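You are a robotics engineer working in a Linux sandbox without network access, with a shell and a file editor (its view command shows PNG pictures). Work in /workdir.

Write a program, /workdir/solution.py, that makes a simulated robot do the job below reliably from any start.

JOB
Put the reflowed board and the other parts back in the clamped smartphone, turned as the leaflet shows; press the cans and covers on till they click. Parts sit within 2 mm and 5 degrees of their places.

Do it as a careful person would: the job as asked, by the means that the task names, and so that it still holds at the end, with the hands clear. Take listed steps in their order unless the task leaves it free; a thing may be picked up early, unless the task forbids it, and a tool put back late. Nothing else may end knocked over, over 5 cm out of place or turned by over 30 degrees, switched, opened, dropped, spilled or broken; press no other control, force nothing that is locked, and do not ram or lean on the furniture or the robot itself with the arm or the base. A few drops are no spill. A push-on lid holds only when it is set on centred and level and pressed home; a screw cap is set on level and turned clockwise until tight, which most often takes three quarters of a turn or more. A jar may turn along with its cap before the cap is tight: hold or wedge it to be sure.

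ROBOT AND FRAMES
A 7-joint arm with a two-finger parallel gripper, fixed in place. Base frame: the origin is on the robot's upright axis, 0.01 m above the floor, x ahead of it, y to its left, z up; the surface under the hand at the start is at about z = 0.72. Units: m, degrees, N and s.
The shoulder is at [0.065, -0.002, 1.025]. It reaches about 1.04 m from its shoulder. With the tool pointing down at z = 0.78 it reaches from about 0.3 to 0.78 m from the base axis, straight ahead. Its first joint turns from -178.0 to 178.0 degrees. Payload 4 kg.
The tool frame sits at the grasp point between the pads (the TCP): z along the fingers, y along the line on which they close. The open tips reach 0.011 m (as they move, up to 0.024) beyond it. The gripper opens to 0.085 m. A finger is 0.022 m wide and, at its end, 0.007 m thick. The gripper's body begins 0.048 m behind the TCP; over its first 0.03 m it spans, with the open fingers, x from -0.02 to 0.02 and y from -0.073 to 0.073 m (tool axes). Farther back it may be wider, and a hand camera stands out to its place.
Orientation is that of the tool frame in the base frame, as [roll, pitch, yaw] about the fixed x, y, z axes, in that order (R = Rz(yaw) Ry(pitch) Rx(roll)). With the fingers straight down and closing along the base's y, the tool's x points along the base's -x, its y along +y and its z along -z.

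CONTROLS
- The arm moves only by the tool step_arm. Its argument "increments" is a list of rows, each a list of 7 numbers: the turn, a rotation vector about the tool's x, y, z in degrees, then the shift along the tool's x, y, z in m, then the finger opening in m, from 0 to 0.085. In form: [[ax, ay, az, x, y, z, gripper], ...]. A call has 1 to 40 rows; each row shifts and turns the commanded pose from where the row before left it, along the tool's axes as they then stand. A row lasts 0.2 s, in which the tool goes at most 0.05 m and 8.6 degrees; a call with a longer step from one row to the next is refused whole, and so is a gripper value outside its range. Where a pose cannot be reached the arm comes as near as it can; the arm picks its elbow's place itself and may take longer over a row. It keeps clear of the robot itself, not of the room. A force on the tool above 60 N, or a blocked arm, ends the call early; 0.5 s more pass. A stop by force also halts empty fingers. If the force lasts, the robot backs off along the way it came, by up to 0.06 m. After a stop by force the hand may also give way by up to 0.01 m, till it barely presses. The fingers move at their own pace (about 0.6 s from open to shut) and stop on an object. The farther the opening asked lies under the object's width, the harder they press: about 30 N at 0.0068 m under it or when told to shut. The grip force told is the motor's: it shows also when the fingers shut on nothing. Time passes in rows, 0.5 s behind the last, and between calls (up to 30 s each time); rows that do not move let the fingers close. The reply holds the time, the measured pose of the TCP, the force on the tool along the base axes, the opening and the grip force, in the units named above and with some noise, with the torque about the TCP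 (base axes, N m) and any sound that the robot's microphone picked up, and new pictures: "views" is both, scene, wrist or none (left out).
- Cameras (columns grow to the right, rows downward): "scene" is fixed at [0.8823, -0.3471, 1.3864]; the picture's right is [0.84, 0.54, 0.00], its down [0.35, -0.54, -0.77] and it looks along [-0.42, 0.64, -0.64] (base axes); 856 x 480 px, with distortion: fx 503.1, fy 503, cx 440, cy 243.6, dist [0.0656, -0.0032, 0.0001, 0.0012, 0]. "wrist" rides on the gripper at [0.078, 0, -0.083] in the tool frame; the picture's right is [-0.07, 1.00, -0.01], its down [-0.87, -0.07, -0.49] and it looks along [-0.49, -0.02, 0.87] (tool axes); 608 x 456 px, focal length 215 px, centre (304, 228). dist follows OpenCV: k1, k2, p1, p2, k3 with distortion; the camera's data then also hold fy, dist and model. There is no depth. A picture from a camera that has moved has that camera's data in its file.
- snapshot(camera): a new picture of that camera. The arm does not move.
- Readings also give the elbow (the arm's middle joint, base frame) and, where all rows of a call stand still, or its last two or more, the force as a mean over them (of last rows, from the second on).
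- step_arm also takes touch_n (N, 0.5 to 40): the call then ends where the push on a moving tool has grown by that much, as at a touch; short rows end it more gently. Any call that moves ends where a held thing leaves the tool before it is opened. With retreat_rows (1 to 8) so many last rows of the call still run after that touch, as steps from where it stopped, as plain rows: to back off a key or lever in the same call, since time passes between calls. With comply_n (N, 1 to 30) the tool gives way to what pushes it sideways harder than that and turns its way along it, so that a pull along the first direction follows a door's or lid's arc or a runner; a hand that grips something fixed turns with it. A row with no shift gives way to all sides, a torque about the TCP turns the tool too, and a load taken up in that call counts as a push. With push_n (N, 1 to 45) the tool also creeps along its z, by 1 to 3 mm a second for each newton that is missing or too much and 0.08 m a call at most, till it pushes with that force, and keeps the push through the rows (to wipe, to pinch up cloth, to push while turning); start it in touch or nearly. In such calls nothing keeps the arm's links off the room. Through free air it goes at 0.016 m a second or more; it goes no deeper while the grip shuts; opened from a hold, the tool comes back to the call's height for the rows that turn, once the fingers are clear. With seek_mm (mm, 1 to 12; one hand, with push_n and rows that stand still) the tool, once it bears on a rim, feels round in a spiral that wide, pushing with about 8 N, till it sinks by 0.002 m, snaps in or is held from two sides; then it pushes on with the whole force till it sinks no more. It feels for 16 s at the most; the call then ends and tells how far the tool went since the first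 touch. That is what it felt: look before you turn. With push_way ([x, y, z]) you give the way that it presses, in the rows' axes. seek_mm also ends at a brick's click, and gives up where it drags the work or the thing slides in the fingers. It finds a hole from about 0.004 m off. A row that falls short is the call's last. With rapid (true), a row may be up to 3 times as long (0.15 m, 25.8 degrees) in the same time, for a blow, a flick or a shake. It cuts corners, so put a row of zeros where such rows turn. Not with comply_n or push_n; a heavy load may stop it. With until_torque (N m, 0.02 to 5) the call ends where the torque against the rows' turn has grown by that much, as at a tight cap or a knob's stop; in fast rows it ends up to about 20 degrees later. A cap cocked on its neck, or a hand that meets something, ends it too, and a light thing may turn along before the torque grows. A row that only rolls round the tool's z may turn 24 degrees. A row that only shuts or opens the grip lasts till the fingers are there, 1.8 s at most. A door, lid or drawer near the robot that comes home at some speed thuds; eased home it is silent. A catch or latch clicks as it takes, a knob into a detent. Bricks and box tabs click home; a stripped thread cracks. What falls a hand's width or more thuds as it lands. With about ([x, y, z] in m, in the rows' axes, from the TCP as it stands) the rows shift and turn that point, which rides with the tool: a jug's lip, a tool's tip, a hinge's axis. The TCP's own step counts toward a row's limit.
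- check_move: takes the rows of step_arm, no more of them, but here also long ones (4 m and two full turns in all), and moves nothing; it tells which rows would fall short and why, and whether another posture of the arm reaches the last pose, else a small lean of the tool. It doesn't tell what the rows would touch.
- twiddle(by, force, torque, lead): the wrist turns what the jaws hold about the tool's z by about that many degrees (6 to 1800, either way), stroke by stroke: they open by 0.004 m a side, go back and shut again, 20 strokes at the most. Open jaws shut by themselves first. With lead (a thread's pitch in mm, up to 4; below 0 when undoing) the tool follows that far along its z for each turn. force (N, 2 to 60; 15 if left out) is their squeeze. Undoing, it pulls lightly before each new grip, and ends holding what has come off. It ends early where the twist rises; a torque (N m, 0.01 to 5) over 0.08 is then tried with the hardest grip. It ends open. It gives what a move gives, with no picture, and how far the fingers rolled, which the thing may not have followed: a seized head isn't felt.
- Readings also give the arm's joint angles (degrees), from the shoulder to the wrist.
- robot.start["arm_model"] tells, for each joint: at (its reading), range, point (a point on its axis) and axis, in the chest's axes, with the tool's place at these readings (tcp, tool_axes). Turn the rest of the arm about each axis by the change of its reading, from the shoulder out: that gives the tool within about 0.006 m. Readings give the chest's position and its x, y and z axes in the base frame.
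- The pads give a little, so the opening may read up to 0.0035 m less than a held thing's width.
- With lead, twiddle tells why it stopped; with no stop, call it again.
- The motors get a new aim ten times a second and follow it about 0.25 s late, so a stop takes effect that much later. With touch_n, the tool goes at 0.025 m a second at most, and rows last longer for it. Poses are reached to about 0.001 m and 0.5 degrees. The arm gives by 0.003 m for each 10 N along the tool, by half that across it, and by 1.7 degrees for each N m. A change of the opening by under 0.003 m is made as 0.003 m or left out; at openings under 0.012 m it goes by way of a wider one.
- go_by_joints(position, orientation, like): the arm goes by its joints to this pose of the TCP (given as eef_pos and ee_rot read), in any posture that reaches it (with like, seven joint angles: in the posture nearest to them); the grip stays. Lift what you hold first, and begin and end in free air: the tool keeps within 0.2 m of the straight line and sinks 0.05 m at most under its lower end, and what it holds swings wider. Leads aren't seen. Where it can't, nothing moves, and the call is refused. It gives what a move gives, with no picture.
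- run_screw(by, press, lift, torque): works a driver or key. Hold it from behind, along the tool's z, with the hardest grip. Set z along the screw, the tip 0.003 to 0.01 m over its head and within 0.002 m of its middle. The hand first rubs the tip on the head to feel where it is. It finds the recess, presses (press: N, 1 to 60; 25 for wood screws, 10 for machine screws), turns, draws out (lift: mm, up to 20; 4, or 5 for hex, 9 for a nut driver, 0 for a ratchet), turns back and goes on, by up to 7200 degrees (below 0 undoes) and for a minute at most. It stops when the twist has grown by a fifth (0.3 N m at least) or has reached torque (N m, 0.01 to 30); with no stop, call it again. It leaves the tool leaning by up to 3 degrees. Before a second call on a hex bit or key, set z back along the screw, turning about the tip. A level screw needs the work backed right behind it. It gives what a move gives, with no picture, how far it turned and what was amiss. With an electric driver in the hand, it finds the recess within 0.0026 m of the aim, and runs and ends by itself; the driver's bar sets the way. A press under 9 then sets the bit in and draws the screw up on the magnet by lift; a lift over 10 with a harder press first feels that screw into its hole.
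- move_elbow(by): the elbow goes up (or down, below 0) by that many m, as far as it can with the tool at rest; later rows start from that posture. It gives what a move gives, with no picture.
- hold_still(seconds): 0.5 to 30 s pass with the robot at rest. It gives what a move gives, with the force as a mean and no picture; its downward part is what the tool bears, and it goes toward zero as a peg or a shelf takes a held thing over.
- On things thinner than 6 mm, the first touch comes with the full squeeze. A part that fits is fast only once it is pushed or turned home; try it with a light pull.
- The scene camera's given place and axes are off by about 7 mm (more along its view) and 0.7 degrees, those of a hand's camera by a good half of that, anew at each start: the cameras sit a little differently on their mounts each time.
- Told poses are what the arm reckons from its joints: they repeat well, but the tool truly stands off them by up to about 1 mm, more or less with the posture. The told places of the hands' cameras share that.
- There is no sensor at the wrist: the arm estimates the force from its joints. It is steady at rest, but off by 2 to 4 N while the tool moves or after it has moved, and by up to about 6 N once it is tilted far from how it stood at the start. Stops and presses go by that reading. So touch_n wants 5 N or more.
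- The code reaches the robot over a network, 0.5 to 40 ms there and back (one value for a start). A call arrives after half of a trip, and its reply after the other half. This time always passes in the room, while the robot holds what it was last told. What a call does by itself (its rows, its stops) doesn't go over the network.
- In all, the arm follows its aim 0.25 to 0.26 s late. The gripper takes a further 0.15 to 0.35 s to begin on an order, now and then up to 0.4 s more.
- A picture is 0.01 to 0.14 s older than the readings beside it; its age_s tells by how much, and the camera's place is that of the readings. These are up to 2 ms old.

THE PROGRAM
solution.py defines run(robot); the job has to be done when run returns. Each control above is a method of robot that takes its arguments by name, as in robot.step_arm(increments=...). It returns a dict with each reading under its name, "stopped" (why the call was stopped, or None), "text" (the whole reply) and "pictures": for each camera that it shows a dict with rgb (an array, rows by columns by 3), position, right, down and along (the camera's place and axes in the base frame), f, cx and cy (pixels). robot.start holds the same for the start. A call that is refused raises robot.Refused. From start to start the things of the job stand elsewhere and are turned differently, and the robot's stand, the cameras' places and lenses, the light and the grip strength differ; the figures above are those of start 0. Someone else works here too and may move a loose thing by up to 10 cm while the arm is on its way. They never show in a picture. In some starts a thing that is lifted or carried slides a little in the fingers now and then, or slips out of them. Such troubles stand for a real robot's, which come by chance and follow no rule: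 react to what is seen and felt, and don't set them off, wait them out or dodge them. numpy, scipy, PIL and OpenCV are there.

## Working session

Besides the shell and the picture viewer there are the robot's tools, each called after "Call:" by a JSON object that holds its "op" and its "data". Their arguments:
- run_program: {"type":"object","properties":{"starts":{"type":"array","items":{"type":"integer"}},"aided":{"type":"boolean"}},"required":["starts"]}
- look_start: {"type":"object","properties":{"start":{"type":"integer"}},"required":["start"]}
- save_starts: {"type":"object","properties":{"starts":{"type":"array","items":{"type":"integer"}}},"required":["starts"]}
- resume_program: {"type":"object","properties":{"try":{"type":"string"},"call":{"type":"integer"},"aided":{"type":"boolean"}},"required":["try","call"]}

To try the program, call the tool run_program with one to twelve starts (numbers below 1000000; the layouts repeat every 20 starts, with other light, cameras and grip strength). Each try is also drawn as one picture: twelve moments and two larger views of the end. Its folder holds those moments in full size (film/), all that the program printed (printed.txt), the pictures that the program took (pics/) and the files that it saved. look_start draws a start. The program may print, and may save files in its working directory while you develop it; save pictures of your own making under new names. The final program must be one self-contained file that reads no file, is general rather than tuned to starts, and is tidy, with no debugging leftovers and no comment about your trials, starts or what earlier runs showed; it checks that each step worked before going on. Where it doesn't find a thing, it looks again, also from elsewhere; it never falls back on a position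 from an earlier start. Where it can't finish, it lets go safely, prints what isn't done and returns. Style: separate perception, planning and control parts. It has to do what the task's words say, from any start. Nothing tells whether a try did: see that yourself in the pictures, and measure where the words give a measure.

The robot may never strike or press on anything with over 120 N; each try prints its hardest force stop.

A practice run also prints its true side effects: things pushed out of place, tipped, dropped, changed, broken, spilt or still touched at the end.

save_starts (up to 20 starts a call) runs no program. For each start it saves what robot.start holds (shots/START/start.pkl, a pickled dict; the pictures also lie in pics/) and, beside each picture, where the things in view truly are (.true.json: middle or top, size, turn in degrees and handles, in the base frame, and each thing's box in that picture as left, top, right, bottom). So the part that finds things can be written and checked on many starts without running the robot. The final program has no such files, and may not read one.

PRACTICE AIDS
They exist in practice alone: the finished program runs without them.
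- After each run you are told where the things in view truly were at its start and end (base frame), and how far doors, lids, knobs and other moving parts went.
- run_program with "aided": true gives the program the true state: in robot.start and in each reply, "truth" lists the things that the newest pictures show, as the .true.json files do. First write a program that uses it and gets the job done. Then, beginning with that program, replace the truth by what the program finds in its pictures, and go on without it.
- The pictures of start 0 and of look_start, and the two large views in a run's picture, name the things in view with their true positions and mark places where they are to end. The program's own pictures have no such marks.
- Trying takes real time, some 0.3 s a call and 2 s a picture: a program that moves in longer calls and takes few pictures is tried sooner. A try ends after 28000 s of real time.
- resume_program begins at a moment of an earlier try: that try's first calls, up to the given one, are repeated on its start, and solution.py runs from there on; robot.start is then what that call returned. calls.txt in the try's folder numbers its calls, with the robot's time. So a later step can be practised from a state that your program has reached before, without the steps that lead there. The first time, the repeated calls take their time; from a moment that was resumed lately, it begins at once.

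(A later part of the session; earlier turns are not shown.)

```bash
cd /workdir && ls -la . src dev tmp | head -150 && wc -l src/*
```

```text
.:
total 128
drwxr-xr-x 10 agent agent  4096 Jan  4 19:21 .
drwxr-xr-x 22 root  root   4096 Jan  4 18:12 ..
drwxr-xr-x  2 agent agent  4096 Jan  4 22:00 __pycache__
-rw-r--r--  1 agent agent     0 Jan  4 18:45 calls_log.txt
drwxr-xr-x  2 agent agent  4096 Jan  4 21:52 dev
-rwxr-xr-x  1 agent agent   117 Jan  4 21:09 exp.sh
drwxr-xr-x  2 agent agent  4096 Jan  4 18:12 pics
drwxr-xr-x 39 agent agent  4096 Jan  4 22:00 runs
drwxr-xr-x 22 agent agent  4096 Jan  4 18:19 shots
-rw-r--r--  1 agent agent 70195 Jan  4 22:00 solution.py
drwxr-xr-x  2 agent agent  4096 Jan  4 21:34 src
drwxr-xr-x  3 agent agent  4096 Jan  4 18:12 start0
drwxr-xr-x  2 agent agent  4096 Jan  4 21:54 tmp

dev:
total 112
drwxr-xr-x  2 agent agent 4096 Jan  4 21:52 .
drwxr-xr-x 10 agent agent 4096 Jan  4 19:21 ..
-rw-r--r--  1 agent agent 4171 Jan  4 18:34 ba0.py
-rw-r--r--  1 agent agent 3007 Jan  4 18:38 base.py
-rw-r--r--  1 agent agent 2058 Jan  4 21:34 dbg.py
-rw-r--r--  1 agent agent 1928 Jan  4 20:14 edgefit.py
-rw-r--r--  1 agent agent 3290 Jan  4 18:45 exp1.py
-rw-r--r--  1 agent agent 1265 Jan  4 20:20 exp10.py
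-rw-r--r--  1 agent agent 1751 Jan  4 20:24 exp11.py
-rw-r--r--  1 agent agent  237 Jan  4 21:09 exp12.py
-rw-r--r--  1 agent agent 1524 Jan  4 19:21 exp2.py
-rw-r--r--  1 agent agent 1268 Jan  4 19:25 exp3.py
-rw-r--r--  1 agent agent 1581 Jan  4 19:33 exp4.py
-rw-r--r--  1 agent agent 1145 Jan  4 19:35 exp5.py
-rw-r--r--  1 agent agent 1724 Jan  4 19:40 exp6.py
-rw-r--r--  1 agent agent  700 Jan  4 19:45 exp7.py
-rw-r--r--  1 agent agent 1220 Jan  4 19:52 exp8.py
-rw-r--r--  1 agent agent  819 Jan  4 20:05 exp9.py
-rw-r--r--  1 agent agent 2307 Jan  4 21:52 lg.py
-rw-r--r--  1 agent agent 3069 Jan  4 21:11 lib.py
-rw-r--r--  1 agent agent 5918 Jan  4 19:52 man.py
-rw-r--r--  1 agent agent 3379 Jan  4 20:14 man2.py
-rw-r--r--  1 agent agent 6988 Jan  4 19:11 shapefit.py
-rw-r--r--  1 agent agent  259 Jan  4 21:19 sub.py
-rw-r--r--  1 agent agent 2092 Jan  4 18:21 vis.py

src:
total 92
drwxr-xr-x  2 agent agent  4096 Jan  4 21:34 .
drwxr-xr-x 10 agent agent  4096 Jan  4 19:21 ..
-rw-r--r--  1 agent agent  2128 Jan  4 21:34 00_head.py
-rw-r--r--  1 agent agent  5141 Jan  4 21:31 10_shapes.py
-rw-r--r--  1 agent agent  6737 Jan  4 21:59 15_parts.py
-rw-r--r--  1 agent agent  3300 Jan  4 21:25 20_view.py
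-rw-r--r--  1 agent agent  6277 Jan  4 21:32 22_search.py
-rw-r--r--  1 agent agent  6730 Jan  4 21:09 25_edges.py
-rw-r--r--  1 agent agent  4017 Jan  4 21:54 28_identify.py
-rw-r--r--  1 agent agent  9088 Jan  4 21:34 40_arm.py
-rw-r--r--  1 agent agent 11054 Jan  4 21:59 50_survey.py
-rw-r--r--  1 agent agent  5677 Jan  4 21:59 60_grasp.py
-rw-r--r--  1 agent agent  7988 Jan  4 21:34 70_job.py

tmp:
total 56360
drwxr-xr-x  2 agent agent    4096 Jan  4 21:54 .
drwxr-xr-x 10 agent agent    4096 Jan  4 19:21 ..
-rw-r--r--  1 agent agent     183 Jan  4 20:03 a1.py
-rw-r--r--  1 agent agent   89891 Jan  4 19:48 a14.png
-rw-r--r--  1 agent agent     730 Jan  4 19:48 a14.py
-rw-r--r--  1 agent agent     344 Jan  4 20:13 a2.py
-rw-r--r--  1 agent agent 1374956 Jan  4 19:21 al1.png
-rw-r--r--  1 agent agent     173 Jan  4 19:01 b8.py
-rw-r--r--  1 agent agent    1040 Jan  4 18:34 ba1.npy
-rw-r--r--  1 agent agent     920 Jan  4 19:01 ba11.npy
-rw-r--r--  1 agent agent     307 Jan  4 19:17 back8.py
-rw-r--r--  1 agent agent 1326535 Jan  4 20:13 bc8v.png
-rw-r--r--  1 agent agent    1102 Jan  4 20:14 bf.py
-rw-r--r--  1 agent agent  810986 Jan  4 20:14 bf1.png
-rw-r--r--  1 agent agent 1238707 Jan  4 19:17 bk8a.png
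-rw-r--r--  1 agent agent    1115 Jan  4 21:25 bl.py
-rw-r--r--  1 agent agent     958 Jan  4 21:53 c.py
-rw-r--r--  1 agent agent  567280 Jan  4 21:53 c23a.png
-rw-r--r--  1 agent agent 2154972 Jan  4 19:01 c8a.png
-rw-r--r--  1 agent agent 2055423 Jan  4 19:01 c8b.png
-rw-r--r--  1 agent agent 1457136 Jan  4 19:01 c8bs.png
-rw-r--r--  1 agent agent 2687902 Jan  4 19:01 c8c.png
-rw-r--r--  1 agent agent 1773827 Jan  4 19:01 c8cs.png
-rw-r--r--  1 agent agent    1366 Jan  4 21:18 col.py
-rw-r--r--  1 agent agent    1270 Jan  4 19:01 crop8.py
-rw-r--r--  1 agent agent    1210 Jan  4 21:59 e.py
-rw-r--r--  1 agent agent 1371677 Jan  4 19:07 f8a.png
-rw-r--r--  1 agent agent     810 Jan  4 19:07 fing8.py
-rw-r--r--  1 agent agent     738 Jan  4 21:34 g1.py
-rw-r--r--  1 agent agent     986 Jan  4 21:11 id1.py
-rw-r--r--  1 agent agent     806 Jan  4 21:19 id2.py
-rw-r--r--  1 agent agent     962 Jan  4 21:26 id3.py
-rw-r--r--  1 agent agent  400196 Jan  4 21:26 id3a.png
-rw-r--r--  1 agent agent     668 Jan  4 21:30 id4.py
-rw-r--r--  1 agent agent  449084 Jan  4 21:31 id4a.png
-rw-r--r--  1 agent agent  561880 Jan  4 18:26 leaf1.png
-rw-r--r--  1 agent agent  569678 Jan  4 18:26 leaf10.png
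-rw-r--r--  1 agent agent  500137 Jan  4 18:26 leaf11.png
-rw-r--r--  1 agent agent  439353 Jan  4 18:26 leaf12.png
-rw-r--r--  1 agent agent  446581 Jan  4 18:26 leaf13.png
-rw-r--r--  1 agent agent  631963 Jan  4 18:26 leaf2.png
-rw-r--r--  1 agent agent  615331 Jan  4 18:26 leaf3.png
-rw-r--r--  1 agent agent  623213 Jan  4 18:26 leaf4.png
-rw-r--r--  1 agent agent  594901 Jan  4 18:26 leaf5.png
-rw-r--r--  1 agent agent  557266 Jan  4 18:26 leaf6.png
-rw-r--r--  1 agent agent  584801 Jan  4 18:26 leaf7.png
-rw-r--r--  1 agent agent  579522 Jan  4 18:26 leaf8.png
-rw-r--r--  1 agent agent  619060 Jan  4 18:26 leaf9.png
-rw-r--r--  1 agent agent     679 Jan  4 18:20 mont.py
-rw-r--r--  1 agent agent     352 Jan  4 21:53 mt.py
-rw-r--r--  1 agent agent     240 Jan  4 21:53 mt2.py
-rw-r--r--  1 agent agent    1174 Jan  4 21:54 pd.py
-rw-r--r--  1 agent agent  366714 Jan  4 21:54 pd_a.png
-rw-r--r--  1 agent agent    1253 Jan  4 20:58 pf.py
-rw-r--r--  1 agent agent  691407 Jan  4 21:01 pf1.png
-rw-r--r--  1 agent agent     801 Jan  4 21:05 pf2.py
-rw-r--r--  1 agent agent 1430300 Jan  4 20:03 ph8v.png
-rw-r--r--  1 agent agent    3362 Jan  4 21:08 phones.pkl
-rw-r--r--  1 agent agent  984422 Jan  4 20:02 r15a.png
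-rw-r--r--  1 agent agent 1043119 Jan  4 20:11 r16a.png
-rw-r--r--  1 agent agent 1519598 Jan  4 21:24 r22a.png
-rw-r--r--  1 agent agent 1233253 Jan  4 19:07 r8a.png
-rw-r--r--  1 agent agent     795 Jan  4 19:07 rect8.py
-rw-r--r--  1 agent agent     177 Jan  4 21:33 sc.py
-rw-r--r--  1 agent agent     754 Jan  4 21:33 sc2.py
-rw-r--r--  1 agent agent 1727113 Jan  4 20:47 sc20.png
-rw-r--r--  1 agent agent 1265163 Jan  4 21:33 sc_b.png
-rw-r--r--  1 agent agent 1532639 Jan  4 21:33 sc_c.png
-rw-r--r--  1 agent agent 2921497 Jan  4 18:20 scenes_a.png
-rw-r--r--  1 agent agent 3616866 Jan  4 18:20 scenes_b.png
-rw-r--r--  1 agent agent    1767 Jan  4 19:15 sf1.txt
-rw-r--r--  1 agent agent     842 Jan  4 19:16 sf2.txt
-rw-r--r--  1 agent agent  216870 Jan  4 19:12 sf_audio_jack.png
-rw-r--r--  1 agent agent  235770 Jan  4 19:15 sf_board_cover.png
-rw-r--r--  1 agent agent  251785 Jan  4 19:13 sf_card_tray.png
-rw-r--r--  1 agent agent  243772 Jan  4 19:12 sf_coin_motor.png
-rw-r--r--  1 agent agent  241810 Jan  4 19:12 sf_earpiece.png
-rw-r--r--  1 agent agent  224757 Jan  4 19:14 sf_large_shield_can.png
-rw-r--r--  1 agent agent  260427 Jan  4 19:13 sf_loudspeaker.png
-rw-r--r--  1 agent agent  217651 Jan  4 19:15 sf_lower_cover.png
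-rw-r--r--  1 agent agent  270514 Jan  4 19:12 sf_macro_camera.png
-rw-r--r--  1 agent agent  302219 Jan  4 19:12 sf_main_camera.png
-rw-r--r--  1 agent agent  267379 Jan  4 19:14 sf_phone_battery.png
-rw-r--r--  1 agent agent  251438 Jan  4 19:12 sf_port_board.png
-rw-r--r--  1 agent agent  344273 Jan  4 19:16 sf_reflowed_main_board.png
-rw-r--r--  1 agent agent  230865 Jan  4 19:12 sf_selfie_camera.png
-rw-r--r--  1 agent agent  226835 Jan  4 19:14 sf_small_shield_can.png
   87 src/00_head.py
  105 src/10_shapes.py
  139 src/15_parts.py
   66 src/20_view.py
  117 src/22_search.py
  118 src/25_edges.py
   72 src/28_identify.py
  194 src/40_arm.py
  192 src/50_survey.py
  100 src/60_grasp.py
  177 src/70_job.py
 1367 total
```

```bash
cd /workdir && cat src/00_head.py src/10_shapes.py src/15_parts.py
```

```text
"""Reassemble the clamped smartphone.

Lengths are millimetres and angles degrees; poses are 4 x 4 matrices in the base frame.
The file has four parts: shapes, perception, control and planning.
"""
import collections
import functools
import itertools
from dataclasses import dataclass, replace

import cv2
import numpy as np
from scipy.optimize import least_squares
from scipy.spatial.transform import Rotation


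# =============================================================================================
# Geometry helpers
# =============================================================================================

X, Y, Z = np.eye(3)


def rot(vector):
    return cv2.Rodrigues(np.radians(np.asarray(vector, float)))[0]


def rotvec(matrix):
    return np.degrees(Rotation.from_matrix(matrix[:3, :3]).as_rotvec())


def pose(position=(0, 0, 0), rotation=np.eye(3)):
    T = np.eye(4)
    T[:3, :3], T[:3, 3] = rotation, position
    return T


def shift(x=0.0, y=0.0, z=0.0):
    return pose((x, y, z))


def turn(x=0.0, y=0.0, z=0.0):
    return pose(rotation=rot((x, y, z)))


def inv(T):
    return pose(-T[:3, :3].T @ T[:3, 3], T[:3, :3].T)


def apply(T, points):
    return np.asarray(points, float) @ T[:3, :3].T + T[:3, 3]


def unit(vectors):
    return vectors / (np.linalg.norm(vectors, axis=-1, keepdims=True) + 1e-12)


def norm(vector):
    return float(np.linalg.norm(vector))


def wrap(angle, period=360.0):
    return (angle + period / 2) % period - period / 2


def bearing(vector):
    return float(np.degrees(np.arctan2(vector[1], vector[0])))


def yaw_of(T):
    return bearing((T[0, 0] + T[1, 1], T[1, 0] - T[0, 1]))


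def tilt_of(T):
    return float(np.degrees(np.arccos(np.clip(T[2, 2], -1, 1))))


def between(A, B, share):
    """The pose that share of the way from A to B."""
    return pose(A[:3, 3] + share * (B[:3, 3] - A[:3, 3]), A[:3, :3] @ rot(share * rotvec(inv(A) @ B)))


def hand_down(position, heading):
    """Tool pose with the fingers down and its x axis, the camera's side, toward the heading."""
    return pose(position, rot(Z * heading) @ np.diag([1.0, -1.0, -1.0]))


# =============================================================================================
# Shapes: solids made of upright prisms
# =============================================================================================

PAINTS = {
    "unknown": (0, 0, 0), "hidden": (0, 0, 0), "black": (50, 50, 52), "silver": (170, 170, 170),
    "white": (185, 185, 185), "lens": (45, 45, 85), "blue": (60, 82, 128), "green": (58, 86, 72),
    "yellow": (170, 138, 70), "copper": (135, 88, 62), "orange": (175, 110, 50), "red": (165, 45, 25),
}
PAINT = {name: index for index, name in enumerate(PAINTS)}
UNKNOWN, HIDDEN, BLACK = PAINT["unknown"], PAINT["hidden"], PAINT["black"]
COLOURS = np.array(list(PAINTS.values()), float)
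METALS = ("silver", "yellow", "copper")


class Prism:
    """A convex outline between two heights. A hollow prism is cut out of those before it."""

    def __init__(self, outline, heights, paint, side=None, hollow=False):
        self.outline, (self.low, self.high), self.hollow = np.array(outline, float), heights, hollow
        self.paint = PAINT[paint]
        self.side = PAINT[side or ("unknown" if paint in METALS else paint)]  # metal sides mirror the room
        along = unit(np.roll(self.outline, -1, 0) - self.outline)
        walls = np.column_stack([along[:, 1], -along[:, 0], np.zeros(len(along))])
        self.normals = np.vstack([Z, -Z, walls])
        self.offsets = np.r_[self.high, -self.low, (walls[:, :2] * self.outline).sum(1)]

    def moved(self, T):
        """The prism shifted and turned about the upright."""
        names = list(PAINTS)
        return Prism(self.outline @ T[:2, :2].T + T[:2, 3], T[2, 3] + np.array([self.low, self.high]),
                     names[self.paint], names[self.side], self.hollow)

    def cut(self, origin, rays):
        """Where rays enter and leave, and whether that is by the top and by the bottom."""
        slope = self.normals @ rays.T + 1e-12
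        reach = (self.offsets - self.normals @ origin)[:, None] / slope
        enter, leave = np.where(slope < 0, reach, -1e9).max(0), np.where(slope > 0, reach, 1e9).min(0)
        return enter, leave, enter == reach[0], leave == reach[1]

    def rim(self, spacing):
        """Points along the upper and the lower outline, and their tangents."""
        sides = np.roll(self.outline, -1, 0) - self.outline
        ends = np.cumsum(np.linalg.norm(sides, axis=1))
        count = max(8, int(ends[-1] / spacing))
        way = (np.arange(count) + 0.5) * ends[-1] / count
        which = np.searchsorted(ends, way)
        along = unit(sides)[which]
        flat = self.outline[which] + sides[which] - (ends[which] - way)[:, None] * along
        points = np.vstack([np.insert(flat, 2, height, 1) for height in (self.high, self.low)])
        tangents = np.tile(np.insert(along, 2, 0, 1), (2, 1))
        keep = slice(count if self.high - self.low < 0.25 else None)
        return points[keep], tangents[keep]


def box(centre, size, heights, paint, radius=0.0, **options):
    outline = []
    for quarter, sign in enumerate([(1, 1), (-1, 1), (-1, -1), (1, -1)]):
        pivot = np.add(centre, np.multiply(sign, np.divide(size, 2) - radius))
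        angles = np.radians(90 * quarter + np.linspace(0, 90, 5 if radius else 1))
        outline.extend(pivot + radius * np.column_stack([np.cos(angles), np.sin(angles)]))
    return Prism(outline, heights, paint, **options)


def disc(centre, diameter, heights, paint, **options):
    angles = np.radians(np.arange(0, 360, 18))
    return Prism(centre + diameter / 2 * np.column_stack([np.cos(angles), np.sin(angles)]), heights, paint, **options)


@dataclass
class Body:
    """Prisms at a pose and a scale."""
    prisms: list
    pose: np.ndarray
    scale: float = 1.0

    def moved(self, T):
        return Body(self.prisms, T, self.scale)

    def to_base(self, points):
        return apply(self.pose, self.scale * np.asarray(points, float))

    def cast(self, origin, rays):
        """Distance to the body and its paint along unit rays."""
        origin, rays = apply(inv(self.pose), origin) / self.scale, rays @ self.pose[:3, :3]
        depth, paint = np.full(len(rays), np.inf), np.full(len(rays), UNKNOWN)
        side = paint.copy()
        for prism in self.prisms:
            enter, leave, by_top, by_floor = prism.cut(origin, rays)
            if prism.hollow:
                hit = (enter < depth + 1e-3) & (depth < leave)
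                depth[hit], paint[hit] = leave[hit], np.where(by_floor, prism.paint, side)[hit]
            else:
                hit = (enter > 0) & (enter < leave) & (enter < depth + 1e-3)
                depth[hit], paint[hit], side[hit] = enter[hit], np.where(by_top, prism.paint, prism.side)[hit], prism.side
        return depth * self.scale, paint


def cast(bodies, origin, rays):
    """Distance, paint and number of the first body that each ray meets."""
    depth, paint = map(np.array, zip(*[body.cast(origin, rays) for body in bodies]))
    first, each = depth.argmin(0), np.arange(len(rays))
    return depth[first, each], paint[first, each], np.where(np.isfinite(depth.min(0)), first, -1)


# =============================================================================================
# Shapes: the phone, its parts and the fingers, at nominal size
#
# The phone's frame has y toward the camera end and z = 0 on top of the chassis. A part's frame
# lies in the middle of its foot, turned as the leaflet shows it in the phone.
# =============================================================================================

POCKET_DEPTH = 1.9
PLAY = 0.5
STAND, BENCH = -16.0, -27.0   # heights of the stands on the mats, and about that of the mats and the bench
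CAP_X, CAP_WIDTH, CAP_TOP = 13.9, 17.5, 2.1   # the card tray's outer cap
FINGER_WIDTH = 22.0


@dataclass(eq=False)
class Part:
    name: str
    kind: str          # "pocket", "can", "cover", "tray" or "back": how it is fitted
    seat: tuple        # its place in the phone's frame
    size: tuple        # length, width and height of the block that the fingers take
    symmetry: int      # how many turns of it are alike
    prisms: list
    hollow: float = 0.0  # how far it sinks over a narrow stand

    def pattern(self):
        return Pattern(self.prisms, self.symmetry)

    def seat_in(self, phone):
        return phone.pose @ pose(phone.scale * np.array(self.seat))

    def height_on(self, level, phone):
        """The height of its foot when it lies on that level."""
        return phone.pose[2, 3] + phone.scale * (level - self.hollow * (level == STAND))

    def like_poses(self, T):
        return [T @ turn(z=360 * i / self.symmetry) for i in range(self.symmetry)]


def label(centre, size, height, paint):
    return box(centre, size, (height, height + 0.02), paint)


def spot(centre, diameter, height, paint):
    return disc(centre, diameter, (height, height + 0.02), paint)


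def block(name, place, size, paint, symmetry, *details):
    return Part(name, "pocket", (*place, -POCKET_DEPTH), size, symmetry,
                [box((0, 0), size[:2], (0, size[2]), paint), *details])


def camera(name, place, width, height, paint):
    return block(name, place, (width, width, height), paint, 4,
                 disc((0, 0), 0.76 * width, (height, height + 0.75), "black"),
                 spot((0, 0), 0.4 * width, height + 0.75, "lens"))


def fence(centre, size):
    return [box(centre, size, (2.2, 3.3), "silver"),
            box(centre, np.subtract(size, 2), (2.2, 3.3), "green", side="unknown", hollow=True)]


def can(name, place, fence_size):
    size = (*np.add(fence_size, 1.7), 1.8)
    holes = [spot(np.multiply(fence_size, corner) / 4, 0.8, 1.8, "black") for corner in itertools.product((-1, 1), (-1, 1))]
    return Part(name, "can", (*place, 0.4), size, 2, [box((0, 0), size[:2], (0, 1.8), "silver"), *holes], 1.3)


def cover(name, place, size, patch, paint):
    lips = [box((0, side * (size[1] - 1) / 2), (size[0], 1), (0, 2.2), "black") for side in (-1, 1)]
    return Part(name, "cover", (*place, 0.0), (*size, 3.0), 2,
                [box((0, 0), size, (2.2, 3), "black"), *lips, label((0, 0), patch, 3, paint)], 2.2)


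def back_cover():
    prisms = [box((0, 0), (66, 140), (0, 6.5), "blue", radius=7), box((-22.5, 46.1), (15.7, 41), (6.5, 7.9), "black", radius=4)]
    for y, diameter in ((59, 11.2), (44.5, 9.1), (31.5, 7.4)):
        prisms += [spot((-22.5, y), diameter, 7.9, "white"), spot((-22.5, y), 0.64 * diameter, 7.92, "lens")]
    return Part("back cover", "back", (0, 0, -1.5), (66, 140, 6.5), 1, prisms)


PARTS = [  # by the leaflet's steps; within a step, in the order that leaves the fingers most room
    Part("reflowed main board", "pocket", (8.5, 38.5, -POCKET_DEPTH), (42, 35, 2.2), 1,
         [box((0, 0), (42, 35), (1, 2.2), "green"), *fence((6.5, 1), (22, 24)), *fence((-13, 7), (11, 14)),
          box((-13, -11), (11.3, 4.1), (2.2, 2.9), "white", side="unknown")]),
    can("small shield can", (-4.5, 45.5), (11, 14)),
    can("large shield can", (15, 39.5), (22, 24)),
    camera("wide camera", (-22.5, 44.5), 10.5, 4.7, "yellow"),
    camera("macro camera", (-22.5, 31.5), 8.5, 4.3, "copper"),
    camera("main camera", (-22.5, 59), 13, 5.3, "silver"),
    camera("selfie camera", (0, 62.8), 7, 3.3, "black"),
    block("earpiece", (17, 62.8), (13, 6.5, 3.7), "silver", 2, label((0, 0), (9, 3), 3.7, "black")),
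    Part("port board", "pocket", (-10, -57.5, -POCKET_DEPTH), (21, 16, 1.2), 1,
         [box((0, 0), (21, 16), (0, 1.2), "blue"), box((0, -4.3), (8.7, 7), (1.2, 3.7), "silver")]),
    block("audio jack", (-26, -58.5), (7, 14, 4.1), "black", 1, box((0, -5), (7.1, 4.1), (0, 4.2), "white")),
    Part("coin motor", "pocket", (7.2, -57.5, -POCKET_DEPTH), (9, 9, 3.6), 24,
         [disc((0, 0), 9, (0, 3.6), "silver"), spot((0, 0), 6.4, 3.6, "blue")]),
    block("loudspeaker", (21.8, -57.5), (15.5, 16, 4.3), "black", 1, label((0, -3), (12.3, 8.2), 4.3, "silver")),
    block("phone battery", (0, -13.8), (56, 64, 4.5), "black", 1, label((0, 28.1), (56, 7.8), 4.5, "orange")),
    cover("lower cover", (-4.4, -57.5), (34, 19.5), (22.2, 5.2), "silver"),
    cover("board cover", (8.5, 38.5), (45, 38), (30, 22), "orange"),
    Part("card tray", "tray", (20.2, 36.1, -4.1), (26, 15, 1.3), 1,
         [box((0, 0), (26, 15), (0, 1.3), "silver"), box((CAP_X, 0), (1.8, CAP_WIDTH), (-0.5, CAP_TOP), "blue"),
          label((-0.5, 0), (7, 6), 1.3, "yellow")]),
    back_cover(),
]


def chassis():
    floor = 0.25 - POCKET_DEPTH
    prisms = [box((0, 0), (66, 140), (-7, -1.5), "unknown", radius=7), box((0, 0), (63, 137), (-3, 0), "black", radius=5)]
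    for part in PARTS:
        if part.kind == "pocket":
            prisms.append(box(part.seat[:2], np.add(part.size[:2], PLAY), (floor, 0), "white", hollow=True))
    return [*prisms, label((-10, -13.8), (12, 64), floor, "orange")]


def clamps():
    return [prism for end in (-1, 1)
            for prism in (box((0, end * 79), (39, 17), (-20, -2), "red"), spot((0, end * 80.5), 8, -2, "white"))]


def tip_length(gap):
    """How far the fingertips reach beyond the tool point."""
    return float(np.interp(gap, (0, 6, 18, 27, 36, 45, 54, 60, 66, 72, 78, 85),
                           (23.8, 24.3, 24.0, 23.6, 22.9, 21.6, 20.0, 18.7, 17.3, 15.5, 13.6, 10.8)))


def fingers(tool, gap):
    """A generous hull of the fingers, for telling what they hide."""
    tip, prisms = tip_length(gap), []
    for side in (-1, 1):
        prisms.append(box((0, side * (gap / 2 + 3.6)), (23.5, 8), (tip - 38, tip + 0.5), "hidden"))
        prisms.append(box((0, side * (gap / 2 + 7)), (20, 13), (tip - 38, tip - 3), "hidden"))
        prisms.append(box((0, side * (gap / 2 + 24)), (36, 50), (-60, tip - 33), "hidden"))
    return Body([*prisms, box((0, 0), (60, 150), (-80, -40), "hidden")], tool)
```

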